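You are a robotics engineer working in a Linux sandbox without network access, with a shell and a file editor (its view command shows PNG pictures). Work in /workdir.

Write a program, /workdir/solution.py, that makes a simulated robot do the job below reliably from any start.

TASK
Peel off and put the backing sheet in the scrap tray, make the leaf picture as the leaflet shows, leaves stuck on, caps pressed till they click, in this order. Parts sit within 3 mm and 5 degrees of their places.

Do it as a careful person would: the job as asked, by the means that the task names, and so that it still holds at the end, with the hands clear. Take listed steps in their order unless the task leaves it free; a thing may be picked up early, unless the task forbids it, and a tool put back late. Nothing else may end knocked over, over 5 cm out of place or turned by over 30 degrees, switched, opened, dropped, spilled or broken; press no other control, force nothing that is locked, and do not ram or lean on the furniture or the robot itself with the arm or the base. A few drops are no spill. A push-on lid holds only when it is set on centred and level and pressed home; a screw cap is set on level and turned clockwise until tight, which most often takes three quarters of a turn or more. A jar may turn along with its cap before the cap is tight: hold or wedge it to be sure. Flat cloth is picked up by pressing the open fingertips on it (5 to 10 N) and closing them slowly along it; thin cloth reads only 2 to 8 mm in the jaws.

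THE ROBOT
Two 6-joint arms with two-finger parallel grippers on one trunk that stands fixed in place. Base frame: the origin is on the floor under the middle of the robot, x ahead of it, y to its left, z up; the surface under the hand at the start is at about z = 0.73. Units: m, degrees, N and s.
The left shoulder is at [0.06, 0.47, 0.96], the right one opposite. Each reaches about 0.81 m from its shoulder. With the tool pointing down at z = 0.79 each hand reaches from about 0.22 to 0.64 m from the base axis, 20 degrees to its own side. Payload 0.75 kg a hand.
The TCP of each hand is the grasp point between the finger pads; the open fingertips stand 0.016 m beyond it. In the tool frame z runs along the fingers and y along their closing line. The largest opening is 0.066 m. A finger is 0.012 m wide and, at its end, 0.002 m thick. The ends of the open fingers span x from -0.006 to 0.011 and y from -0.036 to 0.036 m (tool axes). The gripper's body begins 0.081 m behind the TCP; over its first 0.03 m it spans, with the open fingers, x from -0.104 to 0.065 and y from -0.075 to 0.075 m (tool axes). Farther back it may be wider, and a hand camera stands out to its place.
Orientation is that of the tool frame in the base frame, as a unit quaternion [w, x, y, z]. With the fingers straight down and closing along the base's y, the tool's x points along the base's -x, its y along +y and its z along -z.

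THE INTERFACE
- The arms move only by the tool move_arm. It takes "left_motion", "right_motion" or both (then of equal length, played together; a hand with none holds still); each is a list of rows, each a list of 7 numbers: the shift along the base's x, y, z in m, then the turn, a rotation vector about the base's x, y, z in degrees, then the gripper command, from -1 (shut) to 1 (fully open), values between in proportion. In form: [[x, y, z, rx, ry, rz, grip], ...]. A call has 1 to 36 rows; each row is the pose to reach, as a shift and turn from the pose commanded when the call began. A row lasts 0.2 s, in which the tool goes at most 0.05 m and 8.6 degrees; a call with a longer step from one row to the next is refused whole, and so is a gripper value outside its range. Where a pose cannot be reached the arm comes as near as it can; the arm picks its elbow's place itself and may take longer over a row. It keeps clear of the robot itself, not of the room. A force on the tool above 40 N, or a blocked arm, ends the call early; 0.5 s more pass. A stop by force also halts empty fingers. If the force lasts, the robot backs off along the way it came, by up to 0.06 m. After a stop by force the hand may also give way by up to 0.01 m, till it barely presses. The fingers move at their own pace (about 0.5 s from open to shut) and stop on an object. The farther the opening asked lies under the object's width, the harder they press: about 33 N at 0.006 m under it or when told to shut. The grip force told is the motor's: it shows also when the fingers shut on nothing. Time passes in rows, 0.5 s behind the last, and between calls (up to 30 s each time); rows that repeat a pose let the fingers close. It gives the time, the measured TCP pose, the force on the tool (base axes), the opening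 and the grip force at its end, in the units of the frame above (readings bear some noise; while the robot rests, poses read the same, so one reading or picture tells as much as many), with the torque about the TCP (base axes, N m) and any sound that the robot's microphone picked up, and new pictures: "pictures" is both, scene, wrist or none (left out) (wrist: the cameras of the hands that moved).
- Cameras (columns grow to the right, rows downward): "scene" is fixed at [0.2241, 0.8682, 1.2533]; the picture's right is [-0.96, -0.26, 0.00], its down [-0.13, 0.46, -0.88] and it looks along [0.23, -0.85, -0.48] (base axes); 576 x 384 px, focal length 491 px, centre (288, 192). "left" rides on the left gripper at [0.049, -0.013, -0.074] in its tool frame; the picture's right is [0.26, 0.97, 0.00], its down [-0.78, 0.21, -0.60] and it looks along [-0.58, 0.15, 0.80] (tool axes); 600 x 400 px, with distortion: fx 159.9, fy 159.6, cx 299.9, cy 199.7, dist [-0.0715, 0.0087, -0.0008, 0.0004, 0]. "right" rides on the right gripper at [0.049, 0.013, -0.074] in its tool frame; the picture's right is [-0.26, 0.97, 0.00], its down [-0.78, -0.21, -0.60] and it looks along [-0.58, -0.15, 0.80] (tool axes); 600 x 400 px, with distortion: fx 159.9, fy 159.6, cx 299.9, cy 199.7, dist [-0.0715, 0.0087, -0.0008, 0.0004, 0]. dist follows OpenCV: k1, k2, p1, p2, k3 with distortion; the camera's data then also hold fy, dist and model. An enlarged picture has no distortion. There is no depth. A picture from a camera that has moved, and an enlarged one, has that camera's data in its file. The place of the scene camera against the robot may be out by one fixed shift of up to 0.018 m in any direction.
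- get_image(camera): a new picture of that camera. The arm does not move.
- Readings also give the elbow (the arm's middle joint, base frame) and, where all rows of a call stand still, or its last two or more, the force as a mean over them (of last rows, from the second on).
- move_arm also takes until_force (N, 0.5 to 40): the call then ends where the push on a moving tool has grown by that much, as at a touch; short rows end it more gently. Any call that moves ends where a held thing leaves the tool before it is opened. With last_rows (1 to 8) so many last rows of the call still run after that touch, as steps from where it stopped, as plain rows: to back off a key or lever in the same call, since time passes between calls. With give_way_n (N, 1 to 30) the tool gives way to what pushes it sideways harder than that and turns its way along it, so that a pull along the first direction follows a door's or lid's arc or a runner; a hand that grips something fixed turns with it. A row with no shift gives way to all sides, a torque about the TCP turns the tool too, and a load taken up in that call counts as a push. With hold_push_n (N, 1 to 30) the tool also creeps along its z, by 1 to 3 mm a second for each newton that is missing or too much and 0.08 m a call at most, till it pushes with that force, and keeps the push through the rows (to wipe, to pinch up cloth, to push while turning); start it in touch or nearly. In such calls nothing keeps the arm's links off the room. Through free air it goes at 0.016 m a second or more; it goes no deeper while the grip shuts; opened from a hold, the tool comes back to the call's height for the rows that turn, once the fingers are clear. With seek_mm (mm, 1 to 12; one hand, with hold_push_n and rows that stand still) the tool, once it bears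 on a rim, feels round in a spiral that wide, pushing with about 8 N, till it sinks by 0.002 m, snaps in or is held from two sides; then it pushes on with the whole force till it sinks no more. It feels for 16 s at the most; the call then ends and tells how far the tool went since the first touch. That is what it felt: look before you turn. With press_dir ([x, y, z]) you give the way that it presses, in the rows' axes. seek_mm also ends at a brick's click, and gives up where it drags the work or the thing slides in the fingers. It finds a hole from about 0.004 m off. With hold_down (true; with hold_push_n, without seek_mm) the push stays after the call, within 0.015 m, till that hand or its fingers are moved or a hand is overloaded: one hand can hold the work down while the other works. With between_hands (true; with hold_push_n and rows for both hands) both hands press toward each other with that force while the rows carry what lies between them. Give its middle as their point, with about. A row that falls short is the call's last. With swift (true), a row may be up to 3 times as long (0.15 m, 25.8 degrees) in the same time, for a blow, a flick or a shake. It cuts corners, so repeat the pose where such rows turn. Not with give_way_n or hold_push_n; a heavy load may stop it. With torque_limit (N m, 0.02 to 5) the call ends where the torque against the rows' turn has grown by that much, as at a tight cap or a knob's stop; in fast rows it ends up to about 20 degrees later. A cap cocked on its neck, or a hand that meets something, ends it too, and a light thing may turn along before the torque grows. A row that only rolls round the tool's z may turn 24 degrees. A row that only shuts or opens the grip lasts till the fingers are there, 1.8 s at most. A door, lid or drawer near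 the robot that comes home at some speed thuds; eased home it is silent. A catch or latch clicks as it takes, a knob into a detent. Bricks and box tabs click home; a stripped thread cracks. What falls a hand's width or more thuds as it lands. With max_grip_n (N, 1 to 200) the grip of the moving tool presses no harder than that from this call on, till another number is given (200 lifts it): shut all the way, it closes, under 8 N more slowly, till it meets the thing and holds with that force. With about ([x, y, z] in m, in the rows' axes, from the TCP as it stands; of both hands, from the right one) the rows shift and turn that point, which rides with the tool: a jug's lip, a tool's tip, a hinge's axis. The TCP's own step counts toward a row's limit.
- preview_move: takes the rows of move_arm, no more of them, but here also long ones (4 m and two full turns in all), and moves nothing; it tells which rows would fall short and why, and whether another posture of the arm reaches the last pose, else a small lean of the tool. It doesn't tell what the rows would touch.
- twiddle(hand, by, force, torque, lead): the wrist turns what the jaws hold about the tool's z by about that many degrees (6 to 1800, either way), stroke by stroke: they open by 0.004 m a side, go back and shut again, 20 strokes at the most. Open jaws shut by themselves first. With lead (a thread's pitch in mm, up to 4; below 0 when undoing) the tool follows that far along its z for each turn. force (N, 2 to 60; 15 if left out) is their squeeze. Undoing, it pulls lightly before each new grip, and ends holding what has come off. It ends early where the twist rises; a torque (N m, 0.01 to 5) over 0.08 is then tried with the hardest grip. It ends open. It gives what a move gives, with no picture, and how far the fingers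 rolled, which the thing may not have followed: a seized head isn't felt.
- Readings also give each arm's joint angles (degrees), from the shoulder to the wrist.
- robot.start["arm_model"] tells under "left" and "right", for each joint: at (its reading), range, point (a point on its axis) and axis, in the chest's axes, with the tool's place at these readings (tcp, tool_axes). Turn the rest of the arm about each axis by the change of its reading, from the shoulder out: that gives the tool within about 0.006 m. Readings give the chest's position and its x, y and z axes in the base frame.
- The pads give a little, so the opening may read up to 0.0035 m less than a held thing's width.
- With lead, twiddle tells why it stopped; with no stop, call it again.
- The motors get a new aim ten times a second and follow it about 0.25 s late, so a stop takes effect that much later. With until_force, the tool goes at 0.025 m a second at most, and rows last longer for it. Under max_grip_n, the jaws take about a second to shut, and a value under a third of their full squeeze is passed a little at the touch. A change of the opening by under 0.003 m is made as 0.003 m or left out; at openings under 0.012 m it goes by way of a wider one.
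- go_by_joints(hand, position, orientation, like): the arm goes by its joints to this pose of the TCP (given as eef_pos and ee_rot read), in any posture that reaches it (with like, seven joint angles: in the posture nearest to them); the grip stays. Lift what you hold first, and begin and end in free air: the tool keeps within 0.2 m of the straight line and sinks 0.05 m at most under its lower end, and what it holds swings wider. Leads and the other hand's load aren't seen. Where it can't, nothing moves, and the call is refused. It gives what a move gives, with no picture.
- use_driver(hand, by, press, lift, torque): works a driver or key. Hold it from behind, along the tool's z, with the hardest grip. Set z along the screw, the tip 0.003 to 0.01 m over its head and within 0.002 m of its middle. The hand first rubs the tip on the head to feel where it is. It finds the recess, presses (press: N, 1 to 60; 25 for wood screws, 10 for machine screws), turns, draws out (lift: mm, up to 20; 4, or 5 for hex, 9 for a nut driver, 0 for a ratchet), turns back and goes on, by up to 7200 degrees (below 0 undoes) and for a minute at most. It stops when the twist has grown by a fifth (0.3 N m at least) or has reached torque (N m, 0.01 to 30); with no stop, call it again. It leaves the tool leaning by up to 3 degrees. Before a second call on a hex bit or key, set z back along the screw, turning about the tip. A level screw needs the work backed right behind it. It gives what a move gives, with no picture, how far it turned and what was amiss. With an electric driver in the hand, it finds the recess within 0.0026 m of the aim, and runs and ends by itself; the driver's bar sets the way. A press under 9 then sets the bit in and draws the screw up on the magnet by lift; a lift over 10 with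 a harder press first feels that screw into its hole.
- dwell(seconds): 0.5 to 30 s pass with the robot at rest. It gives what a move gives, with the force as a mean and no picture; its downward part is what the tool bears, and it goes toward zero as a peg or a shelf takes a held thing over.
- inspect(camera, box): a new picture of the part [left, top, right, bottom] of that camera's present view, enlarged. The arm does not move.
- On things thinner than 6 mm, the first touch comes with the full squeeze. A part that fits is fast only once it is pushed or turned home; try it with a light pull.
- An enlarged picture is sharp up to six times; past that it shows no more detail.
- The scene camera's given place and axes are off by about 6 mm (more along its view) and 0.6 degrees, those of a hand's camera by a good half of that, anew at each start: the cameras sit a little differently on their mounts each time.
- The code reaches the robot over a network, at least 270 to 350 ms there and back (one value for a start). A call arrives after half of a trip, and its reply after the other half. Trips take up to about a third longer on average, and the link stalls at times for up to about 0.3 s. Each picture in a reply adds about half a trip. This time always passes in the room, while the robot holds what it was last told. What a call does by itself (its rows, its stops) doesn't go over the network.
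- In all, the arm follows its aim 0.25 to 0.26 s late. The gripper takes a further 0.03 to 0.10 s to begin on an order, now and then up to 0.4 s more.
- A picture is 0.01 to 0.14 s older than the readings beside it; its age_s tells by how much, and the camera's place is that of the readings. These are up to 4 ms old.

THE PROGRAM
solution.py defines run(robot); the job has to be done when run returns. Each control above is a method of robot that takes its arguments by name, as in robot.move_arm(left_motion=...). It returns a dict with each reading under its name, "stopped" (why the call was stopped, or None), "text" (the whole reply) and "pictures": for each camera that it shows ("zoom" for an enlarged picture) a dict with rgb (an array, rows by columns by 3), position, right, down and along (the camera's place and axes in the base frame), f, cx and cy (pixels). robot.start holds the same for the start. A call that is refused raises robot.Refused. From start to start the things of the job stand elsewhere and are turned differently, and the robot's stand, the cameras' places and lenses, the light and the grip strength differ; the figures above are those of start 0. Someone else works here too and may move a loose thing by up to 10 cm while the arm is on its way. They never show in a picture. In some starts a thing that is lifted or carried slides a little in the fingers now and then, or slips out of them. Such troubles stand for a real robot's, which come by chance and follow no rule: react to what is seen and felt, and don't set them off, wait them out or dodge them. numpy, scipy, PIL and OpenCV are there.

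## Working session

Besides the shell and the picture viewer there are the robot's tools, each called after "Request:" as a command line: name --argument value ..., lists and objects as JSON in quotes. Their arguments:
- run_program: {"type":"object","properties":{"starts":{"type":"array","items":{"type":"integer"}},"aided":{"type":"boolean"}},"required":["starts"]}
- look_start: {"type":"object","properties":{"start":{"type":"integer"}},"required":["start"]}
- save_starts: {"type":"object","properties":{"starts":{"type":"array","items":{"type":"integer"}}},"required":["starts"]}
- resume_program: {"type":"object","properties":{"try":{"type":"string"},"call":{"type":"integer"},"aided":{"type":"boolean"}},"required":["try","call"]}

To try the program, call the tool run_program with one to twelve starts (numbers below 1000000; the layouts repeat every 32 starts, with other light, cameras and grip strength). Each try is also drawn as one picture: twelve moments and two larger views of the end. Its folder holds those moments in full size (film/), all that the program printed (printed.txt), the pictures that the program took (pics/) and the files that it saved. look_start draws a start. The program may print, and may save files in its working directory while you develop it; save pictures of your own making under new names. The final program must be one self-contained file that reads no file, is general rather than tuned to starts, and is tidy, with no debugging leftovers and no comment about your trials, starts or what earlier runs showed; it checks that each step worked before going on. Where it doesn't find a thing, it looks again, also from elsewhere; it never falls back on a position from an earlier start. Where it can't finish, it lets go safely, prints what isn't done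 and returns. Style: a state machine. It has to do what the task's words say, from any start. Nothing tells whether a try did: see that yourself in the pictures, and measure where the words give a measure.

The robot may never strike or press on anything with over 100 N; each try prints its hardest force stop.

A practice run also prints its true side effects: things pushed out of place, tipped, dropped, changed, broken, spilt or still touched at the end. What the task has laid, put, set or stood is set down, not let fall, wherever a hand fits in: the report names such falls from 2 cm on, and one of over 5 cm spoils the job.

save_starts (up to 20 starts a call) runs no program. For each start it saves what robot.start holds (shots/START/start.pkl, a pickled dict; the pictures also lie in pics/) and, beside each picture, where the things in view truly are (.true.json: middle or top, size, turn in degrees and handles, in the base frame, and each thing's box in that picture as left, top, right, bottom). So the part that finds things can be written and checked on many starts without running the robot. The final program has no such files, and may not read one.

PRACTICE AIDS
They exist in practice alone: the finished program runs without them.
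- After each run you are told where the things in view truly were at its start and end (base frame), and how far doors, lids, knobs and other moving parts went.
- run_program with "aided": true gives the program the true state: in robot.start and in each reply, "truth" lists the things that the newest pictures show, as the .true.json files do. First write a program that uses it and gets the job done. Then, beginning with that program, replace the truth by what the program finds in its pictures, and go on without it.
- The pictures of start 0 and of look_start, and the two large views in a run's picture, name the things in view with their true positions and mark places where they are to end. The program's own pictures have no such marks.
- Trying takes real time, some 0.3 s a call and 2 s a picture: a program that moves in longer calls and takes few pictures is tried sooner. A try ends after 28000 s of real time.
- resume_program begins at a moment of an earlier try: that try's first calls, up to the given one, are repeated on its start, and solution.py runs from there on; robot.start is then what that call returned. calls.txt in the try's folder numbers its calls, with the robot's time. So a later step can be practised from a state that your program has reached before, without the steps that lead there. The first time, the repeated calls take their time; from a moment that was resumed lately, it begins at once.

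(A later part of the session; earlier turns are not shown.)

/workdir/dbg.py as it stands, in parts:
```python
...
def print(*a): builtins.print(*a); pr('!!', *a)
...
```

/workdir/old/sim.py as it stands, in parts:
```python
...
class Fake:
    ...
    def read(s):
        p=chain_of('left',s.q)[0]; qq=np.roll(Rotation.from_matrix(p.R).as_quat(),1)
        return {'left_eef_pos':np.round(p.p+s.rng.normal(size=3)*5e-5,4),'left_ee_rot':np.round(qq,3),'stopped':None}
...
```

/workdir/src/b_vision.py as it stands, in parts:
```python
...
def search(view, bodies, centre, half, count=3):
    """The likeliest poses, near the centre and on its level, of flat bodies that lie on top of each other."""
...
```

Request:
run_program --starts '[66,67,69,71,75,78,80,81,82,83,84,87]'

```text
start 66: the program ran to its end; ended at 1020 s after 740 calls; force stops 0; side effects: none; picture: runs/044_start66/film.png
truly, at the start (base frame, m): backing sheet middle [0.56, 0.072, 0.761], turned -90.0 degrees; scrap tray top [0.56, -0.173, 0.743], turned -90.0 degrees; inked leaf middle [0.39, 0.117, 0.75], turned -102.0 degrees; inked leaf middle [0.39, 0.207, 0.75], turned -75.0 degrees; inked leaf middle [0.39, -0.063, 0.75], turned -82.0 degrees; inked leaf middle [0.39, 0.027, 0.75], turned -110.0 degrees; window frame middle [0.56, 0.322, 0.743], turned -88.0 degrees; corner cap middle [0.363, 0.292, 0.745], turned -104.0 degrees; corner cap middle [0.373, 0.41, 0.745], turned 92.0 degrees; corner cap middle [0.377, -0.257, 0.745], turned 76.0 degrees; corner cap middle [0.473, -0.299, 0.736], turned -132.0 degrees; picture work board middle [0.5, 0.072, 0.738], turned -90.0 degrees; foil panel middle [0.56, 0.072, 0.751], turned -90.0 degrees; scrap tray middle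 [0.56, -0.173, 0.749], turned -90.0 degrees
truly, at the end (base frame, m): backing sheet middle [0.56, -0.174, 0.758], turned -90.0 degrees; scrap tray top [0.56, -0.173, 0.743], turned -90.0 degrees; inked leaf middle [0.602, 0.113, 0.749], turned -65.0 degrees; inked leaf middle [0.602, 0.032, 0.749], turned -116.0 degrees; inked leaf middle [0.519, 0.114, 0.749], turned -51.0 degrees; inked leaf middle [0.519, 0.032, 0.749], turned -125.0 degrees; window frame middle [0.56, 0.073, 0.75], turned -90.0 degrees; corner cap middle [0.644, 0.156, 0.76], turned -168.0 degrees; corner cap middle [0.478, 0.156, 0.76], turned 63.0 degrees; corner cap middle [0.477, -0.01, 0.76], turned 165.0 degrees; corner cap middle [0.643, -0.01, 0.76], turned -133.0 degrees; leaf pane middle [0.601, 0.547, 0.739], turned 144.0 degrees
The leaf picture is finished.

start 67: the program ran to its end; ended at 894 s after 656 calls; force stops 0; side effects: none; picture: runs/044_start67/film.png
truly, at the start (base frame, m): backing sheet middle [0.56, 0.122, 0.761], turned -90.0 degrees; scrap tray top [0.56, -0.123, 0.743], turned -90.0 degrees; inked leaf middle [0.39, 0.167, 0.75], turned -102.0 degrees; inked leaf middle [0.39, 0.257, 0.75], turned -75.0 degrees; inked leaf middle [0.39, -0.013, 0.75], turned -82.0 degrees; inked leaf middle [0.39, 0.077, 0.75], turned -110.0 degrees; window frame middle [0.56, 0.372, 0.743], turned -88.0 degrees; corner cap middle [0.369, 0.362, 0.745], turned -157.0 degrees; corner cap middle [0.316, 0.242, 0.736], turned 105.0 degrees; corner cap middle [0.36, -0.163, 0.745], turned 176.0 degrees; corner cap middle [0.391, -0.088, 0.745], turned 12.0 degrees; scrap tray middle [0.56, -0.123, 0.749], turned -90.0 degrees; picture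 work board middle [0.5, 0.122, 0.738], turned -90.0 degrees; foil panel middle [0.56, 0.122, 0.751], turned -90.0 degrees
truly, at the end (base frame, m): backing sheet middle [0.558, -0.123, 0.758], turned -90.0 degrees; scrap tray top [0.56, -0.123, 0.743], turned -90.0 degrees; inked leaf middle [0.601, 0.162, 0.749], turned -65.0 degrees; inked leaf middle [0.6, 0.082, 0.749], turned -115.0 degrees; inked leaf middle [0.518, 0.162, 0.749], turned -51.0 degrees; inked leaf middle [0.519, 0.081, 0.749], turned -125.0 degrees; window frame middle [0.559, 0.122, 0.75], turned -90.0 degrees; corner cap middle [0.477, 0.205, 0.76], turned -170.0 degrees; corner cap middle [0.643, 0.204, 0.76], turned 90.0 degrees; corner cap middle [0.476, 0.039, 0.76], turned -93.0 degrees; corner cap middle [0.642, 0.038, 0.76], turned 28.0 degrees; leaf pane middle [0.496, 0.608, 0.739], turned 0.0 degrees; leaf pane middle [0.493, 0.692, 0.739], turned -94.0 degrees
Setback: the red leaf lies off its place
The leaf picture is finished.

start 69: the program ran to its end; ended at 974 s after 674 calls; force stops 0; side effects: none; picture: runs/044_start69/film.png
truly, at the start (base frame, m): backing sheet middle [0.51, 0.022, 0.761], turned -90.0 degrees; scrap tray top [0.51, -0.223, 0.743], turned -90.0 degrees; inked leaf middle [0.34, 0.067, 0.75], turned -102.0 degrees; inked leaf middle [0.34, 0.157, 0.75], turned -75.0 degrees; inked leaf middle [0.34, -0.113, 0.75], turned -82.0 degrees; inked leaf middle [0.34, -0.023, 0.75], turned -110.0 degrees; window frame middle [0.51, 0.272, 0.743], turned -88.0 degrees; corner cap middle [0.315, 0.363, 0.745], turned -166.0 degrees; corner cap middle [0.279, 0.134, 0.745], turned 58.0 degrees; corner cap middle [0.289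, -0.213, 0.745], turned 159.0 degrees; corner cap middle [0.286, -0.334, 0.745], turned 2.0 degrees; picture work board middle [0.45, 0.022, 0.738], turned -90.0 degrees; foil panel middle [0.51, 0.022, 0.751], turned -90.0 degrees; scrap tray middle [0.51, -0.223, 0.749], turned -90.0 degrees
truly, at the end (base frame, m): backing sheet middle [0.507, -0.227, 0.758], turned -89.0 degrees; scrap tray top [0.51, -0.223, 0.743], turned -90.0 degrees; inked leaf middle [0.551, 0.062, 0.749], turned -65.0 degrees; inked leaf middle [0.55, -0.018, 0.749], turned -115.0 degrees; inked leaf middle [0.469, 0.063, 0.749], turned -51.0 degrees; inked leaf middle [0.469, -0.018, 0.749], turned -125.0 degrees; window frame middle [0.51, 0.023, 0.75], turned -90.0 degrees; corner cap middle [0.593, 0.105, 0.76], turned 110.0 degrees; corner cap middle [0.427, 0.105, 0.76], turned 54.0 degrees; corner cap middle [0.426, -0.061, 0.76], turned 165.0 degrees; corner cap middle [0.592, -0.061, 0.76], turned -55.0 degrees; leaf pane middle [0.446, 0.508, 0.739], turned 0.0 degrees; leaf pane middle [0.444, 0.592, 0.739], turned -94.0 degrees; scrap tray middle [0.51, -0.223, 0.749], turned -90.0 degrees; leaf pane middle [0.552, 0.496, 0.739], turned 144.0 degrees; leaf pane middle [0.545, 0.574, 0.739], turned 38.0 degrees
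The leaf picture is finished.

start 71: the program ran to its end; ended at 991 s after 727 calls; force stops 0; side effects: none; picture: runs/044_start71/film.png
truly, at the start (base frame, m): backing sheet middle [0.51, 0.022, 0.761], turned -90.0 degrees; scrap tray top [0.51, -0.223, 0.743], turned -90.0 degrees; inked leaf middle [0.34, 0.067, 0.75], turned -102.0 degrees; inked leaf middle [0.34, 0.157, 0.75], turned -75.0 degrees; inked leaf middle [0.34, -0.113, 0.75], turned -82.0 degrees; inked leaf middle [0.34, -0.023, 0.75], turned -110.0 degrees; window frame middle [0.51, 0.272, 0.743], turned -88.0 degrees; corner cap middle [0.315, 0.395, 0.736], turned -39.0 degrees; corner cap middle [0.334, 0.357, 0.745], turned -173.0 degrees; corner cap middle [0.304, -0.311, 0.745], turned -128.0 degrees; corner cap middle [0.305, -0.232, 0.745], turned 47.0 degrees; scrap tray middle [0.51, -0.223, 0.749], turned -90.0 degrees; picture work board middle [0.45, 0.022, 0.738], turned -90.0 degrees; foil panel middle [0.51, 0.022, 0.751], turned -90.0 degrees; leaf pane middle [0.446, 0.508, 0.739], turned 0.0 degrees
truly, at the end (base frame, m): backing sheet middle [0.51, -0.224, 0.758], turned -90.0 degrees; scrap tray top [0.51, -0.223, 0.743], turned -90.0 degrees; inked leaf middle [0.551, 0.062, 0.749], turned -65.0 degrees; inked leaf middle [0.551, -0.019, 0.749], turned -116.0 degrees; inked leaf middle [0.47, 0.064, 0.749], turned -50.0 degrees; inked leaf middle [0.469, -0.018, 0.749], turned -125.0 degrees; window frame middle [0.511, 0.021, 0.75], turned -90.0 degrees; corner cap middle [0.595, 0.104, 0.76], turned 9.0 degrees; corner cap middle [0.429, 0.105, 0.76], turned 174.0 degrees; corner cap middle [0.594, -0.062, 0.76], turned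 -40.0 degrees; corner cap middle [0.428, -0.061, 0.76], turned 68.0 degrees; leaf pane middle [0.552, 0.496, 0.739], turned 144.0 degrees; scrap tray middle [0.51, -0.223, 0.749], turned -90.0 degrees
The leaf picture is finished.

start 75: the program ran to its end; ended at 838 s after 602 calls; force stops 0; side effects: none; picture: runs/044_start75/film.png
truly, at the start (base frame, m): backing sheet middle [0.46, 0.122, 0.761], turned -90.0 degrees; scrap tray top [0.46, -0.123, 0.743], turned -90.0 degrees; inked leaf middle [0.29, 0.167, 0.75], turned -102.0 degrees; inked leaf middle [0.29, 0.257, 0.75], turned -75.0 degrees; inked leaf middle [0.29, -0.013, 0.75], turned -82.0 degrees; inked leaf middle [0.29, 0.077, 0.75], turned -110.0 degrees; window frame middle [0.46, 0.372, 0.743], turned -88.0 degrees; corner cap middle [0.299, 0.362, 0.745], turned -139.0 degrees; corner cap middle [0.284, 0.322, 0.745], turned 150.0 degrees; corner cap middle [0.226, 0.123, 0.745], turned -169.0 degrees; corner cap middle [0.267, -0.125, 0.745], turned 145.0 degrees; scrap tray middle [0.46, -0.123, 0.749], turned -90.0 degrees; picture work board middle [0.4, 0.122, 0.738], turned -90.0 degrees; leaf pane middle [0.396, 0.608, 0.739], turned 0.0 degrees; leaf pane middle [0.501, 0.597, 0.739], turned 144.0 degrees; foil panel middle [0.46, 0.122, 0.751], turned -90.0 degrees
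truly, at the end (base frame, m): backing sheet middle [0.458, -0.123, 0.758], turned -90.0 degrees; scrap tray top [0.46, -0.123, 0.743], turned -90.0 degrees; inked leaf middle [0.501, 0.162, 0.749], turned -65.0 degrees; inked leaf middle [0.5, 0.081, 0.749], turned -115.0 degrees; inked leaf middle [0.419, 0.162, 0.749], turned -50.0 degrees; inked leaf middle [0.418, 0.082, 0.749], turned -125.0 degrees; window frame middle [0.461, 0.122, 0.75], turned -90.0 degrees; corner cap middle [0.543, 0.038, 0.76], turned -138.0 degrees; corner cap middle [0.377, 0.205, 0.76], turned 140.0 degrees; corner cap middle [0.543, 0.204, 0.76], turned -109.0 degrees; corner cap middle [0.377, 0.039, 0.76], turned 144.0 degrees; leaf pane middle [0.396, 0.608, 0.739], turned 0.0 degrees; leaf pane middle [0.501, 0.597, 0.739], turned 144.0 degrees; leaf pane middle [0.393, 0.692, 0.739], turned -94.0 degrees; leaf pane middle [0.494, 0.674, 0.739], turned 38.0 degrees; picture work board middle [0.4, 0.122, 0.738], turned -90.0 degrees
The leaf picture is finished.

start 78: the program ran to its end; ended at 1084 s after 750 calls; force stops 0; side effects: none; picture: runs/044_start78/film.png
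truly, at the start (base frame, m): backing sheet middle [0.51, 0.072, 0.761], turned -90.0 degrees; scrap tray top [0.51, -0.173, 0.743], turned -90.0 degrees; inked leaf middle [0.34, 0.117, 0.75], turned -102.0 degrees; inked leaf middle [0.34, 0.207, 0.75], turned -75.0 degrees; inked leaf middle [0.34, -0.063, 0.75], turned -82.0 degrees; inked leaf middle [0.34, 0.027, 0.75], turned -110.0 degrees; window frame middle [0.51, 0.322, 0.743], turned -88.0 degrees; corner cap middle [0.291, 0.43, 0.745], turned 54.0 degrees; corner cap middle [0.263, -0.003, 0.736], turned -175.0 degrees; corner cap middle [0.303, -0.193, 0.745], turned 167.0 degrees; corner cap middle [0.325, -0.231, 0.745], turned -2.0 degrees; scrap tray middle [0.51, -0.173, 0.749], turned -90.0 degrees; picture work board middle [0.45, 0.072, 0.738], turned -90.0 degrees; foil panel middle [0.51, 0.072, 0.751], turned -90.0 degrees
truly, at the end (base frame, m): backing sheet middle [0.509, -0.175, 0.758], turned -90.0 degrees; scrap tray top [0.51, -0.173, 0.743], turned -90.0 degrees; inked leaf middle [0.55, 0.113, 0.749], turned -65.0 degrees; inked leaf middle [0.55, 0.032, 0.749], turned -115.0 degrees; inked leaf middle [0.467, 0.113, 0.749], turned -51.0 degrees; inked leaf middle [0.467, 0.031, 0.749], turned -125.0 degrees; window frame middle [0.509, 0.073, 0.75], turned -90.0 degrees; corner cap middle [0.426, 0.155, 0.76], turned 27.0 degrees; corner cap middle [0.592, 0.155, 0.76], turned -142.0 degrees; corner cap middle [0.592, -0.011, 0.76], turned -103.0 degrees; corner cap middle [0.426, -0.011, 0.76], turned 61.0 degrees; leaf pane middle [0.446, 0.558, 0.739], turned 0.0 degrees; leaf pane middle [0.444, 0.642, 0.739], turned -94.0 degrees; leaf pane middle [0.552, 0.546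, 0.739], turned 144.0 degrees; leaf pane middle [0.545, 0.624, 0.739], turned 38.0 degrees; scrap tray middle [0.51, -0.173, 0.749], turned -90.0 degrees
Setback: the panel doesn't show where it was
The leaf picture is finished.

start 80: the program ran to its end; ended at 1165 s after 799 calls; force stops 0; side effects: none; picture: runs/044_start80/film.png
truly, at the start (base frame, m): backing sheet middle [0.51, 0.022, 0.761], turned -90.0 degrees; scrap tray top [0.51, -0.223, 0.743], turned -90.0 degrees; inked leaf middle [0.34, 0.067, 0.75], turned -102.0 degrees; inked leaf middle [0.34, 0.157, 0.75], turned -75.0 degrees; inked leaf middle [0.34, -0.113, 0.75], turned -82.0 degrees; inked leaf middle [0.34, -0.023, 0.75], turned -110.0 degrees; window frame middle [0.51, 0.272, 0.743], turned -88.0 degrees; corner cap middle [0.357, 0.346, 0.745], turned 83.0 degrees; corner cap middle [0.287, 0.227, 0.745], turned 123.0 degrees; corner cap middle [0.313, -0.281, 0.745], turned 88.0 degrees; corner cap middle [0.278, -0.125, 0.745], turned 32.0 degrees; picture work board middle [0.45, 0.022, 0.738], turned -90.0 degrees; foil panel middle [0.51, 0.022, 0.751], turned -90.0 degrees; scrap tray middle [0.51, -0.223, 0.749], turned -90.0 degrees; leaf pane middle [0.446, 0.508, 0.739], turned 0.0 degrees
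truly, at the end (base frame, m): backing sheet middle [0.507, -0.226, 0.758], turned -90.0 degrees; scrap tray top [0.51, -0.223, 0.743], turned -90.0 degrees; inked leaf middle [0.551, 0.062, 0.749], turned -65.0 degrees; inked leaf middle [0.549, -0.02, 0.749], turned -116.0 degrees; inked leaf middle [0.469, 0.061, 0.749], turned -51.0 degrees; inked leaf middle [0.468, -0.019, 0.749], turned -125.0 degrees; window frame middle [0.509, 0.021, 0.75], turned -90.0 degrees; corner cap middle [0.593, 0.104, 0.76], turned 3.0 degrees; corner cap middle [0.427, 0.105, 0.76], turned 129.0 degrees; corner cap middle [0.591, -0.062, 0.76], turned 174.0 degrees; corner cap middle [0.425, -0.061, 0.76], turned -82.0 degrees; leaf pane middle [0.446, 0.508, 0.739], turned 0.0 degrees; leaf pane middle [0.444, 0.592, 0.739], turned -94.0 degrees; scrap tray middle [0.51, -0.223, 0.749], turned -90.0 degrees; leaf pane middle [0.552, 0.496, 0.739], turned 144.0 degrees; leaf pane middle [0.545, 0.574, 0.739], turned 38.0 degrees
Setback: the cap isn't where it was
The leaf picture is finished.

start 81: the program ran to its end; ended at 1143 s after 855 calls; force stops 0; side effects: none; picture: runs/044_start81/film.png
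truly, at the start (base frame, m): backing sheet middle [0.51, -0.028, 0.761], turned -90.0 degrees; scrap tray top [0.51, -0.273, 0.743], turned -90.0 degrees; inked leaf middle [0.34, 0.017, 0.75], turned -102.0 degrees; inked leaf middle [0.34, 0.107, 0.75], turned -75.0 degrees; inked leaf middle [0.34, -0.163, 0.75], turned -82.0 degrees; inked leaf middle [0.34, -0.073, 0.75], turned -110.0 degrees; window frame middle [0.51, 0.222, 0.743], turned -88.0 degrees; corner cap middle [0.295, 0.258, 0.745], turned 123.0 degrees; corner cap middle [0.282, 0.072, 0.745], turned -109.0 degrees; corner cap middle [0.304, -0.24, 0.745], turned 110.0 degrees; corner cap middle [0.301, -0.329, 0.745], turned 17.0 degrees; picture work board middle [0.45, -0.028, 0.738], turned -90.0 degrees; foil panel middle [0.51, -0.028, 0.751], turned -90.0 degrees; scrap tray middle [0.51, -0.273, 0.749], turned -90.0 degrees
truly, at the end (base frame, m): backing sheet middle [0.508, -0.273, 0.758], turned -90.0 degrees; scrap tray top [0.51, -0.273, 0.743], turned -90.0 degrees; inked leaf middle [0.551, 0.012, 0.749], turned -65.0 degrees; inked leaf middle [0.55, -0.071, 0.749], turned -114.0 degrees; inked leaf middle [0.468, 0.013, 0.749], turned -50.0 degrees; inked leaf middle [0.469, -0.071, 0.749], turned -125.0 degrees; window frame middle [0.511, -0.03, 0.75], turned -90.0 degrees; corner cap middle [0.592, 0.054, 0.76], turned 49.0 degrees; corner cap middle [0.426, 0.054, 0.76], turned -112.0 degrees; corner cap middle [0.593, -0.112, 0.76], turned -168.0 degrees; corner cap middle [0.427, -0.112, 0.76], turned 26.0 degrees; scrap tray middle [0.51, -0.273, 0.749], turned -90.0 degrees; leaf pane middle [0.552, 0.446, 0.739], turned 144.0 degrees; leaf pane middle [0.545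, 0.524, 0.739], turned 38.0 degrees
Setback: the left arm was stopped: stopped in row 1 (left hand): the held thing left the tool; the commanded pose is now the measured one
The leaf picture is finished.

start 82: the program ran to its end; ended at 1154 s after 846 calls; force stops 0; side effects: none; picture: runs/044_start82/film.png
truly, at the start (base frame, m): backing sheet middle [0.51, 0.022, 0.761], turned -90.0 degrees; scrap tray top [0.51, -0.223, 0.743], turned -90.0 degrees; inked leaf middle [0.34, 0.067, 0.75], turned -102.0 degrees; inked leaf middle [0.34, 0.157, 0.75], turned -75.0 degrees; inked leaf middle [0.34, -0.113, 0.75], turned -82.0 degrees; inked leaf middle [0.34, -0.023, 0.75], turned -110.0 degrees; window frame middle [0.51, 0.272, 0.743], turned -88.0 degrees; corner cap middle [0.349, 0.361, 0.745], turned -67.0 degrees; corner cap middle [0.388, 0.318, 0.745], turned 60.0 degrees; corner cap middle [0.376, -0.246, 0.745], turned -161.0 degrees; corner cap middle [0.294, -0.203, 0.745], turned -114.0 degrees; picture work board middle [0.45, 0.022, 0.738], turned -90.0 degrees; scrap tray middle [0.51, -0.223, 0.749], turned -90.0 degrees; foil panel middle [0.51, 0.022, 0.751], turned -90.0 degrees
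truly, at the end (base frame, m): backing sheet middle [0.509, -0.225, 0.758], turned -90.0 degrees; scrap tray top [0.51, -0.223, 0.743], turned -90.0 degrees; inked leaf middle [0.552, 0.063, 0.749], turned -66.0 degrees; inked leaf middle [0.55, -0.018, 0.749], turned -116.0 degrees; inked leaf middle [0.469, 0.063, 0.749], turned -51.0 degrees; inked leaf middle [0.469, -0.018, 0.749], turned -125.0 degrees; window frame middle [0.51, 0.023, 0.75], turned -90.0 degrees; corner cap middle [0.428, 0.106, 0.76], turned -93.0 degrees; corner cap middle [0.594, 0.105, 0.76], turned 106.0 degrees; corner cap middle [0.593, -0.061, 0.76], turned -78.0 degrees; corner cap middle [0.427, -0.06, 0.76], turned -130.0 degrees; leaf pane middle [0.446, 0.508, 0.739], turned 0.0 degrees; leaf pane middle [0.444, 0.592, 0.739], turned -94.0 degrees; leaf pane middle [0.552, 0.496, 0.739], turned 144.0 degrees; leaf pane middle [0.545, 0.574, 0.739], turned 38.0 degrees; scrap tray middle [0.51, -0.223, 0.749], turned -90.0 degrees
Setback: the left arm was stopped: stopped in row 3 (left hand): the held thing left the tool; the commanded pose is now the measured one
Setback: the left hand doesn't get where it should
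Setback: the orange leaf lies off its place
The leaf picture is finished.

start 83: the program ran to its end; ended at 1092 s after 778 calls; force stops 0; side effects: none; picture: runs/044_start83/film.png
truly, at the start (base frame, m): backing sheet middle [0.51, 0.022, 0.761], turned -90.0 degrees; scrap tray top [0.51, -0.223, 0.743], turned -90.0 degrees; inked leaf middle [0.34, 0.067, 0.75], turned -102.0 degrees; inked leaf middle [0.34, 0.157, 0.75], turned -75.0 degrees; inked leaf middle [0.34, -0.113, 0.75], turned -82.0 degrees; inked leaf middle [0.34, -0.023, 0.75], turned -110.0 degrees; window frame middle [0.51, 0.272, 0.743], turned -88.0 degrees; corner cap middle [0.281, 0.103, 0.745], turned 92.0 degrees; corner cap middle [0.277, 0.04, 0.745], turned -130.0 degrees; corner cap middle [0.353, -0.352, 0.736], turned -13.0 degrees; corner cap middle [0.261, -0.024, 0.736], turned -166.0 degrees; scrap tray middle [0.51, -0.223, 0.749], turned -90.0 degrees; picture work board middle [0.45, 0.022, 0.738], turned -90.0 degrees; foil panel middle [0.51, 0.022, 0.751], turned -90.0 degrees
truly, at the end (base frame, m): backing sheet middle [0.507, -0.226, 0.758], turned -90.0 degrees; scrap tray top [0.51, -0.223, 0.743], turned -90.0 degrees; inked leaf middle [0.551, 0.062, 0.749], turned -65.0 degrees; inked leaf middle [0.551, -0.019, 0.749], turned -115.0 degrees; inked leaf middle [0.469, 0.063, 0.749], turned -50.0 degrees; inked leaf middle [0.47, -0.02, 0.749], turned -125.0 degrees; window frame middle [0.511, 0.022, 0.75], turned -90.0 degrees; corner cap middle [0.428, 0.105, 0.76], turned 91.0 degrees; corner cap middle [0.594, 0.104, 0.76], turned -101.0 degrees; corner cap middle [0.593, -0.062, 0.76], turned -61.0 degrees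; corner cap middle [0.427, -0.061, 0.76], turned 144.0 degrees; scrap tray middle [0.51, -0.223, 0.749], turned -90.0 degrees
Setback: the left arm was stopped: stopped in row 1 (left hand): the held thing left the tool; the commanded pose is now the measured one
Setback: the left arm was stopped: stopped in row 4 (left hand): the held thing left the tool; the commanded pose is now the measured one
The leaf picture is finished.

start 84: the program ran to its end; ended at 940 s after 678 calls; force stops 0; side effects: none; picture: runs/044_start84/film.png
truly, at the start (base frame, m): backing sheet middle [0.46, -0.028, 0.761], turned -90.0 degrees; scrap tray top [0.46, -0.273, 0.743], turned -90.0 degrees; inked leaf middle [0.29, 0.017, 0.75], turned -102.0 degrees; inked leaf middle [0.29, 0.107, 0.75], turned -75.0 degrees; inked leaf middle [0.29, -0.163, 0.75], turned -82.0 degrees; inked leaf middle [0.29, -0.073, 0.75], turned -110.0 degrees; window frame middle [0.46, 0.222, 0.743], turned -88.0 degrees; corner cap middle [0.309, 0.299, 0.745], turned 138.0 degrees; corner cap middle [0.208, -0.07, 0.736], turned 0.0 degrees; corner cap middle [0.252, -0.226, 0.745], turned 11.0 degrees; corner cap middle [0.294, -0.37, 0.745], turned 5.0 degrees; picture work board middle [0.4, -0.028, 0.738], turned -90.0 degrees; foil panel middle [0.46, -0.028, 0.751], turned -90.0 degrees; scrap tray middle [0.46, -0.273, 0.749], turned -90.0 degrees; leaf picture leaflet middle [0.716, -0.099, 0.863], turned -93.0 degrees
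truly, at the end (base frame, m): backing sheet middle [0.458, -0.275, 0.758], turned -90.0 degrees; scrap tray top [0.46, -0.273, 0.743], turned -90.0 degrees; inked leaf middle [0.502, 0.012, 0.749], turned -65.0 degrees; inked leaf middle [0.502, -0.069, 0.749], turned -115.0 degrees; inked leaf middle [0.421, 0.013, 0.749], turned -50.0 degrees; inked leaf middle [0.418, -0.069, 0.749], turned -125.0 degrees; window frame middle [0.461, -0.027, 0.75], turned -90.0 degrees; corner cap middle [0.379, 0.056, 0.76], turned 113.0 degrees; corner cap middle [0.545, 0.055, 0.76], turned 76.0 degrees; corner cap middle [0.543, -0.111, 0.76], turned -42.0 degrees; corner cap middle [0.377, -0.11, 0.76], turned 22.0 degrees; leaf pane middle [0.396, 0.458, 0.739], turned 0.0 degrees; leaf pane middle [0.394, 0.542, 0.739], turned -94.0 degrees; scrap tray middle [0.46, -0.273, 0.749], turned -90.0 degrees; leaf pane middle [0.502, 0.446, 0.739], turned 144.0 degrees; leaf pane middle [0.495, 0.524, 0.739], turned 38.0 degrees
The leaf picture is finished.

start 87: the program ran to its end; ended at 1092 s after 779 calls; force stops 0; side effects: none; picture: runs/044_start87/film.png
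truly, at the start (base frame, m): backing sheet middle [0.51, 0.022, 0.761], turned -90.0 degrees; scrap tray top [0.491, -0.224, 0.743], turned -180.0 degrees; inked leaf middle [0.34, 0.067, 0.75], turned -102.0 degrees; inked leaf middle [0.34, 0.157, 0.75], turned -75.0 degrees; inked leaf middle [0.34, -0.113, 0.75], turned -82.0 degrees; inked leaf middle [0.34, -0.023, 0.75], turned -110.0 degrees; window frame middle [0.51, 0.272, 0.743], turned -88.0 degrees; corner cap middle [0.26, -0.018, 0.737], turned 85.0 degrees; corner cap middle [0.306, 0.393, 0.736], turned -175.0 degrees; corner cap middle [0.334, -0.348, 0.736], turned 83.0 degrees; corner cap middle [0.363, -0.286, 0.745], turned -91.0 degrees; picture work board middle [0.45, 0.022, 0.738], turned -90.0 degrees; scrap tray middle [0.491, -0.224, 0.749], turned -180.0 degrees; foil panel middle [0.51, 0.022, 0.751], turned -90.0 degrees; leaf pane middle [0.446, 0.508, 0.739], turned 0.0 degrees; leaf pane middle [0.552, 0.496, 0.739], turned 144.0 degrees
truly, at the end (base frame, m): backing sheet middle [0.489, -0.226, 0.758], turned -90.0 degrees; scrap tray top [0.491, -0.224, 0.743], turned -180.0 degrees; inked leaf middle [0.552, 0.062, 0.749], turned -65.0 degrees; inked leaf middle [0.551, -0.019, 0.749], turned -115.0 degrees; inked leaf middle [0.468, 0.062, 0.749], turned -51.0 degrees; inked leaf middle [0.47, -0.021, 0.749], turned -125.0 degrees; window frame middle [0.511, 0.021, 0.75], turned -90.0 degrees; corner cap middle [0.428, 0.104, 0.76], turned 25.0 degrees; corner cap middle [0.594, 0.104, 0.76], turned -125.0 degrees; corner cap middle [0.593, -0.062, 0.76], turned 32.0 degrees; corner cap middle [0.427, -0.062, 0.76], turned -69.0 degrees; scrap tray middle [0.491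, -0.224, 0.749], turned -180.0 degrees
Setback: the left arm was stopped: stopped in row 1 (left hand): the held thing left the tool; the commanded pose is now the measured one
The leaf picture is finished.
```

```bash
cd /workdir; for s in 67 78 81 82 83 87; do echo "== $s"; grep -v -E "nudge|start \[|nofind|fingers" runs/044_start$s/out.txt | grep -B5 -A7 "Setback" | cut -c1-165 | grep -v "^--"; done | head -150
```

```text
== 67
    picked gap 0.0493 [ 0.6 -0.2  0.3 -0.   0.1  0.5]
      look 50 l [ 1.5  0.7  2.1  0.2 -0.1  0.4] mat0.95/54 pan0.92/76 fra0.78/230 red0.70/79 H[-0.7  0.6 -0.1 -0.3  0.4  0.3]
      look 52 l [-0.7  0.  -0.6  0.1  0.2 -0. ] mat0.92/30 pan0.91/92 fra0.77/150 red0.71/77 H[-0.9  0.5  0.1 -0.7  0.4 -0.1]
      look 54 l [ 0.4 -0.3 -1.  -0.2 -0.1 -0.2] mat0.94/37 pan0.92/98 fra0.79/199 red0.73/174 
    placed red leaf 0.72 [-1.8  1.2  0. ]
!! Setback: the red leaf lies off its place
  BACK_OFF c162 t247.0 
LAY_LEAF c163 t249.8 
  REACH_FOR c163 t249.8 red leaf left cost 0.12 tilt 12>12 head -23>-23 to [ 2. 76. 12.] y25 l0
      look 56 l [-0.1 -0.  -0.4 -0.   0.1  0. ] mat0.97/58 pan0.92/126 fra0.75/238 red0.75/180 
    find red leaf 0.75/98 [-0. 77. 12.] y24 l0 0.3s
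      look 58 l [-0.7 -0.1 -0.5 -0.   0.1 -0. ] mat0.96/51 pan0.95/98 fra0.68/160 red0.73/181 
      look 60 l [-0.   0.   0.1  0.1  0.1 -0.1] mat0.96/43 pan0.97/57 fra0.67/127 red0.73/183 
== 78
      look 120 r [-0.  -0.1  0.1 -0.1 -0.   0.1] scr0.59/45 bac0.86/27 cap0.57/88 
    picked gap 0.0135 [ 0.3 -0.   0.8  0.  -0.2  0.1]
      look 122 r [-0.6 -0.2  1.4 -0.2 -0.1  0.2] mat0.89/43 pin0.24/20 scr0.51/67 bac0.88/57 red0.24/31 cap0.96/13 H[-0.1 -0.2 -0.2  0.   0.  -0. ]
      look 124 r [-0.8  0.3 -0.  -0.1  0.3 -0.1] mat0.91/38 scr0.47/67 bac0.87/62 red0.22/29 cap0.91/23 H[ 0.9 -0.1 -2.   0.  -2.5 -0. ]
      look 126 r [ 0.3 -0.3  1.2 -0.  -0.   0.2] mat0.93/40 scr0.55/67 bac0.85/62 red0.18/33 cap0.88/23 H[ 0.9 -0.  -2.   0.  -2.5 -0. ]
!! Setback: the panel doesn't show where it was
  BACK_OFF c416 t610.1 
PRESS_CAP c424 t625.4 
  REACH_FOR c424 t625.4 cap right cost 0.14 tilt 12>12 head -10>51 to [-116.  -58.   20.] y49 l0
      look 128 r [ 1.2  0.8  0.1  0.  -0.2  0.1] cap0.68/79 scr0.74/34 
    find cap 0.86/53 [-186. -304.    5.] y-2 l0 0.3s
      look 130 r [-0.4 -0.6 -0.9  0.   0.1  0. ] scr0.81/29 cap0.56/85 
      look 132 r [ 0.1 -0.2 -0.3  0.  -0.1 -0. ] scr0.76/29 cap0.58/89 
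== 81
      look 34 l [-0.2 -0.5  0.1 -0.3  0.2 -0. ] mat0.68/30 pan0.87/133 ora0.63/26 pur0.48/62 gre0.71/34 scr0.72/76 red0.63/166 
    picked gap 0.057 [ 0.8  1.1  0.3 -0.3  0.5  0.4]
      look 36 l [ 0.6 -0.7  1.5 -0.  -0.2  0.2] mat0.97/72 pan0.90/68 pin0.81/30 fra0.71/125 red0.79/78 H[ 0.1 -1.  -0.1  0.5  0.5  0.2]
      look 38 l [ 0.3 -0.2  0.6  0.  -0.  -0. ] mat0.98/42 pan0.93/79 pin0.77/10 fra0.76/110 red0.79/77 H[ 0.2 -1.1 -0.3  0.6  0.6  0.2]
   REPLY 120 196.7 ['stopped in row 1 (left hand): the held thing left the tool; the commanded pose is now the measured one']
!! Setback: the left arm was stopped: stopped in row 1 (left hand): the held thing left the tool; the commanded pose is now the measured one
  BACK_OFF c120 t196.7 
LAY_LEAF c122 t200.0 
      look 40 l [ 0.6 -0.1  3.3 -0.1  0.   0.6] mat0.93/152 pan0.91/220 fra0.77/587 scr0.53/94 bac0.71/86 
    find red leaf 0.70/92 [-8. 85. 12.] y53 l0 2.2s
  REACH_FOR c125 t203.3 red leaf left cost 0.27 tilt 24>24 head -31>-60 to [-1. 79. 12.] y24 l0
      look 42 l [-0.7 -0.3 -0.5 -0.1  0.2  0.1] mat0.97/73 pan0.92/124 fra0.73/214 red0.79/163 
    find red leaf 0.80/90 [-8. 85. 12.] y54 l0 0.7s
== 82
    find orange leaf 0.73/101 [-170. -135.   13.] y8 l0 0.8s
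      look 60 l [ 0.8 -0.6 -0.5 -0.4 -0.3  0.6] mat0.67/52 pan0.84/55 pur0.58/46 scr0.59/69 gre0.37/42 ora0.69/184 
      look 62 l [ 0.2 -0.4  0.8 -0.1 -0.1  0. ] mat0.47/45 pan0.85/45 pur0.62/43 scr0.68/60 gre0.28/38 ora0.74/178 
    picked gap 0.0543 [ 1.3 -0.2  1.3  0.4 -0.  -0.5]
   REPLY 219 327.4 ['stopped in row 3 (left hand): the held thing left the tool; the commanded pose is now the measured one']
!! Setback: the left arm was stopped: stopped in row 3 (left hand): the held thing left the tool; the commanded pose is now the measured one
  BACK_OFF c219 t327.4 
LAY_LEAF c221 t330.4 
      look 64 l [-2.9  1.6 -1.4  0.4  0.6 -0.1] mat0.83/45 pan0.84/125 fra0.77/503 pur0.41/30 cap0.62/38 scr0.74/27 gre0.57/27 
    find orange leaf 0.62/82 [-145.  131.    5.] y13 l0 1.8s
  REACH_FOR c224 t336.0 orange leaf left cost 0.03 tilt 0>0 head -52>-26 to [-82.  77.  12.] y39 l0
      look 66 l [ 0.   0.1 -0.4  0.  -0.   0.1] mat0.92/57 pan0.84/137 fra0.71/265 scr0.86/63 bac0.65/26 red0.53/28 gre0.64/36 ora0.56/176 
    find orange leaf 0.63/96 [-145.  132.    5.] y12 l0 0.6s
    picked gap 0.0543 [ 0.4  0.5 -0.7  0.3  0.1 -0.1]
      look 72 l [ 1.4  0.7  2.1  0.2 -0.2  0.5] mat0.89/44 pan0.90/138 fra0.66/243 pur0.65/79 red0.64/64 gre0.73/47 ora0.70/96 H[ 0.7 -0.2 -3.7  1.3 -0.  -0. ]
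      look 74 l [-1.1  1.3  0.1  0.4  0.3  0. ] mat0.91/46 pan0.77/124 fra0.68/208 pur0.47/36 red0.70/49 gre0.71/48 ora0.63/96 H[ 0.3 -0.3 -3.8  1.5 -0.1 -0.2]
      SLOW settle
      SLOW settle
!! Setback: the left hand doesn't get where it should
  BACK_OFF c270 t394.6 
      SLOW settle
LAY_LEAF c287 t416.6 
      look 76 l [-0.6 -0.   0.3 -0.3 -0.3 -0.1] mat0.90/44 pan0.87/153 fra0.80/525 pur0.52/68 scr0.75/29 red0.69/30 
    find orange leaf 0.58/92 [-145.  130.    5.] y11 l0 3.4s
  REACH_FOR c290 t420.3 orange leaf left cost 0.03 tilt 0>0 head -54>-26 to [-80.  74.  12.] y39 l0
      look 78 l [-0.6  0.1 -0.4 -0.   0.1  0. ] mat0.95/53 pan0.80/133 fra0.71/266 scr0.86/74 bac0.75/34 gre0.61/36 ora0.56/179 
    picked gap 0.0543 [ 1.2 -0.2 -0.4  0.2  0.2  0. ]
      look 84 l [ 1.5  0.3  0.2 -0.1 -0.2  0.5] mat0.92/47 pan0.74/140 fra0.68/244 pur0.63/73 red0.66/70 gre0.70/47 ora0.59/96 H[-0.6  0.4 -1.3  0.5 -1.1 -0.4]
      look 86 l [ 0.4 -0.2 -0.2 -0.  -0.2 -0.1] mat0.91/45 pan0.80/128 fra0.67/211 pur0.62/51 red0.65/41 gre0.68/55 ora0.63/96 H[-0.3  0.4 -1.4  0.7 -1.  -0.6]
      look 88 l [0.1 0.4 0.5 0.1 0.  0.1] mat0.93/54 pan0.89/138 fra0.69/240 pur0.65/73 red0.71/52 gre0.73/52 ora0.70/206 
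    placed orange leaf 0.74 [-1.8  1.3  0.3]
!! Setback: the orange leaf lies off its place
  BACK_OFF c324 t465.7 
LAY_LEAF c325 t468.6 
  REACH_FOR c325 t468.6 orange leaf left cost 0.01 tilt 0>0 head -26>-26 to [-79.  74.  12.] y39 l0
      look 90 l [-0.3  0.4 -0.3  0.2  0.1 -0. ] mat0.94/55 pan0.90/173 fra0.72/287 pur0.71/81 red0.73/57 gre0.73/51 ora0.69/197 
    find orange leaf 0.72/109 [-81.  75.  12.] y39 l0 0.8s
      look 92 l [-1.   0.5 -1.1  0.3  0.1 -0.2] mat0.93/54 pan0.88/137 fra0.68/202 pur0.57/56 red0.73/58 gre0.72/57 ora0.64/204 
      look 94 l [-0.3  0.2 -0.2  0.2 -0.  -0.2] mat0.92/54 pan0.90/131 fra0.64/178 pur0.31/26 red0.68/51 gre0.62/56 ora0.64/208 
== 83
      look 46 l [ 0.7  0.8 -0.   0.2 -0.1 -0. ] pan0.75/61 pin0.78/33 fra0.63/175 gre0.59/183 
    picked gap 0.0524 [ 1.5  0.5 -0.3 -0.4 -0.1  0.3]
      look 48 l [-0.7 -1.   2.1  0.1 -0.1 -0. ] mat0.95/69 pan0.85/70 pin0.62/11 fra0.76/68 red0.67/78 gre0.71/84 H[-4.   0.6  1.2 -3.9  0.3 -8.3]
      look 50 l [-0.2  0.1  0.1 -0.  -0.1 -0. ] mat0.93/68 pan0.91/96 pin0.76/19 red0.68/85 gre0.70/84 H[-4.1  0.7  1.2 -3.9  0.4 -8.4]
   REPLY 164 255.8 ['stopped in row 1 (left hand): the held thing left the tool; the commanded pose is now the measured one']
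!! Setback: the left arm was stopped: stopped in row 1 (left hand): the held thing left the tool; the commanded pose is now the measured one
  BACK_OFF c164 t255.8 
LAY_LEAF c166 t259.1 
      look 52 l [-0.7  0.1  2.  -0.2  0.3 -0.2] mat0.94/229 pan0.81/218 fra0.78/149 ora0.50/37 scr0.75/90 bac0.91/74 red0.68/162 
    find green leaf 0.63/84 [ 44. -22.  12.] y20 l0 2.0s
  REACH_FOR c169 t261.9 green leaf left cost 0.72 tilt 36>36 head -34>-80 to [-1. -7. 12.] y-26 l0
      look 54 l [ 0.6 -0.5  0.7 -0.2 -0.3  0.1] mat0.96/159 pan0.94/82 scr0.06/43 red0.56/29 gre0.65/169 
    find green leaf 0.68/92 [ 45. -22.  12.] y20 l0 0.7s
    find frame 0.78/265 [ -0. 250.   7.] y2 l0 0.2s
      look 110 l [-1.1  0.4 -0.7  0.2  0.2 -0. ] pan0.82/27 red0.35/40 fra0.78/337 
      look 112 l [-0.1 -0.2 -0.3 -0.2  0.   0.2] red0.26/31 fra0.77/280 
    picked gap 0.0112 [ 0.9  0.  -0.1 -0.   0.2  0. ]
   REPLY 370 539.6 ['stopped in row 4 (left hand): the held thing left the tool; the commanded pose is now the measured one']
!! Setback: the left arm was stopped: stopped in row 4 (left hand): the held thing left the tool; the commanded pose is now the measured one
  BACK_OFF c370 t539.6 
LAY_FRAME c372 t542.7 
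      look 114 l [ 0.5 -0.4 -1.6  0.1  0.  -0.1] mat0.96/39 pan0.87/164 red0.47/126 gre0.57/45 ora0.47/80 pur0.59/64 
    find frame 0.89/363 [ -0. 248.   7.] y1 l0 0.3s
  REACH_FOR c376 t547.9 frame left cost 0.12 tilt 12>12 head 1>-1 to [-40.  34.  14.] y-1 l0
      look 116 l [ 0.3 -0.1  0.9  0.1 -0.1  0. ] pan0.82/68 red0.38/110 fra0.77/486 
    find frame 0.76/246 [ -1. 249.   7.] y2 l0 0.3s
== 87
    find green leaf 0.72/101 [-170.  135.   13.] y15 l0 0.7s
      look 46 l [ 0.2  0.9 -0.2  0.1 -0.1  0.2] pan0.79/95 pin0.78/37 fra0.71/192 gre0.56/176 
      look 48 l [-0.3  1.2 -0.9  0.1  0.1  0.1] pan0.74/69 pin0.77/38 fra0.65/178 gre0.55/163 
    picked gap 0.0524 [-0.  -0.7 -0.2 -0.3  0.5 -0.3]
   REPLY 170 260.1 ['stopped in row 1 (left hand): the held thing left the tool; the commanded pose is now the measured one']
!! Setback: the left arm was stopped: stopped in row 1 (left hand): the held thing left the tool; the commanded pose is now the measured one
  BACK_OFF c170 t260.1 
LAY_LEAF c172 t263.3 
      look 50 l [-1.  -1.7  4.5 -0.1  0.4 -0. ] mat0.95/137 pan0.92/317 fra0.78/459 scr0.73/106 bac0.71/94 red0.65/111 
    find green leaf 0.72/87 [-43.  37.  12.] y-88 l0 2.2s
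  REACH_FOR c175 t266.7 green leaf left cost 0.36 tilt 30>30 head -90>-28 to [-1. -5. 12.] y-25 l0
      look 52 l [ 1.1  0.5  0.4  0.1 -0.3  0.2] mat0.95/82 pan0.85/124 scr0.67/76 bac0.51/30 red0.65/171 gre0.78/182 
    find green leaf 0.79/100 [-43.  37.  12.] y-88 l0 0.3s
```

```bash
cd /workdir; cat runs/04[0-4]*/out.txt runs/039*/out.txt | grep "Setback" | cut -c1-110 | sed 's/in row [0-9]*//' | sort | uniq -c | sort -rn; cat runs/04[2-4]*/out.txt | grep -A1 -E "^ +press 12" | grep placed | awk '{print $4}' | sort -n | tr '\n' ' '; echo; cat runs/04[2-4]*/out.txt | grep "nudge miss" | sed 's/.*F //' | tr -d '[],' | awk '{print sqrt($1*$1+$2*$2+$3*$3), $3}' | sort -n | awk '{a[NR]=$0} END{print NR; print a[int(NR*.5)]; print a[int(NR*.9)]; print a[int(NR*.99)]; print a[NR]}'
```

```text
     19 !! Setback: the cap doesn't go over the pin
     17 !! Setback: the cap isn't where it was
     14 !! Setback: the panel doesn't show where it was
     12 !! Setback: the right camera doesn't make out the fingertips
      9 !! Setback: no hand can take the cap where it should go
      7 !! Setback: the left arm was stopped: stopped  (left hand): the held thing left the tool; the commande
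      6 !! Setback: the right hand doesn't get where it should
      5 !! Setback: the left hand doesn't get where it should
      3 !! Setback: the cap isn't under the fingers
      2 !! Setback: the red leaf lies off its place
      2 !! Setback: the green leaf lies off its place
      2 !! Setback: the frame isn't where it was
      2 !! Setback: the frame doesn't go over the pin
      2 !! Setback: the cap lies otherwise than it seemed
      1 !! Setback: the right arm was stopped: stopped  (right hand): the force on the tool passed its limit a
      1 !! Setback: the orange leaf lies off its place
      1 !! Setback: the fingers missed the green leaf
      1 !! Setback: the cap doesn't click

828
7.13092 0.4
15.818 2.6
21.9349 -7.9
25.729 -5.8
```

```bash
cd /workdir; python - <<'E'
import glob,re,numpy as np
n=0
for f in sorted(glob.glob('runs/04[2-4]*/out.txt')):
    T=open(f).read()
    for blk in T.split('SLOW settle\n')[1:]:
        L=blk.split('\n'); z=[float(re.search(r'miss \[(.*?)\]',l).group(1).split()[2]) for l in L[1:13] if 'nudge miss' in l]
        n+=1
        if min(z[2:])<-2.5 or max(np.abs(z[2:]))>4: print(f[5:-8],z,L[13][:70])
print(n)
E
cat runs/04[2-4]*/out.txt | grep -E "placed" -B0 | awk '{print $4}' | grep -E '^[0-9]' | wc -l;  cat runs/04[2-4]*/out.txt | grep -v " look " | grep -A1 -E "^ +press 12" | grep placed | awk '{print $4}' | sort -n | tr '\n' ' '
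```

```text
042_start34 [-1.9, -1.3, -1.0, -0.6, 0.1, 1.5, -3.0, 2.9, 2.5, 2.1, 1.8, 1.4]       look 54 l [ 0.5 -0.1  1.2  0.1 -0.1 -0. ] mat0.91/72 pan0.84/96 
042_start40 [-1.4, -1.6, -3.1, -2.1, 0.4, 1.5, 1.4, 0.5, 0.5, 0.4, 0.4, 0.4]       look 110 l [-0.1 -0.8  0.4 -0.2 -0.  -0.1] pan0.72/134 ora0.39/6
042_start45 [1.5, 1.4, 1.1, 0.5, 0.5, -0.6, -0.3, 1.6, 0.9, 3.3, -3.2, 0.5]       look 120 l [ 1.  -0.2 -1.  -0.  -0.2  0.1] pan0.72/133 ora0.48/3
042_start45 [-1.0, -1.3, 0.6, 0.6, -1.4, -1.5, -1.3, -0.4, -2.6, -0.3, 0.5, 0.3]       look 170 l [ 0.1 -0.2  0.4  0.  -0.1 -0.2] pan0.83/121 ora0.42/5
042_start45 [1.1, -0.8, -3.1, 1.3, 0.9, -0.5, -1.4, 1.2, -0.2, -0.5, -0.4, 0.8]       look 232 r [0.3 1.2 1.4 0.1 0.  0. ] mat0.74/35 scr0.67/69 bac0.
042_start45 [1.3, 0.0, 1.4, -2.8, -2.4, -1.7, 2.1, 2.2, 1.3, 0.7, -0.3, -0.5]       look 284 r [-0.3 -0.1  0.2 -0.2  0.1  0.1] mat0.84/44 pin0.18/17
044_start80 [3.3, 3.4, 2.3, 1.2, -3.6, -3.6, -2.4, 0.2, -0.7, 0.1, -1.3, -0.5]       look 183 l [-0.5  0.4 -1.2  0.  -0.1 -0.2] mat0.87/35 bac0.56/28
044_start82 [-3.7, -3.7, -3.7, -3.6, -3.5, -3.5, -3.4, -3.4, -3.3, -3.4, -3.4, -3.3] !! Setback: the left hand doesn't get where it should
044_start87 [-1.6, 1.8, 0.4, 2.1, -2.6, -3.3, -2.3, -2.0, -1.5, 0.6, 0.9, -0.5]       look 191 r [ 0.5  0.7 -1.   0.4 -0.4  0.2] mat0.71/30 scr0.95/50
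69
292
0.03 0.09 0.09 0.10 0.10 0.10 0.10 0.11 0.11 0.11 0.11 0.11 0.12 0.13 0.13 0.13 0.14 0.14 0.14 0.14 0.14 0.15 0.15 0.15 0.15 0.16 0.16 0.17 0.17 0.17 0.17 0.17 0.18 0.18 0.18 0.18 0.18 0.18 0.18 0.19 0.19 0.19 0.19 0.19 0.20 0.20 0.21 0.21 0.22 0.22 0.23 0.23 0.24 0.24 0.24 0.24 0.24 0.25 0.25 0.25 0.25 0.25 0.25 0.26 0.27 0.28 0.28 0.29 0.29 0.30 0.30 0.30 0.31 0.31 0.33 0.34 0.35 0.37 0.38 0.38 0.38 0.38 0.40 0.42 0.42 0.43 0.45 0.47 0.48 0.49 0.49 0.53 0.54 0.55 0.57 0.60 0.61 
```

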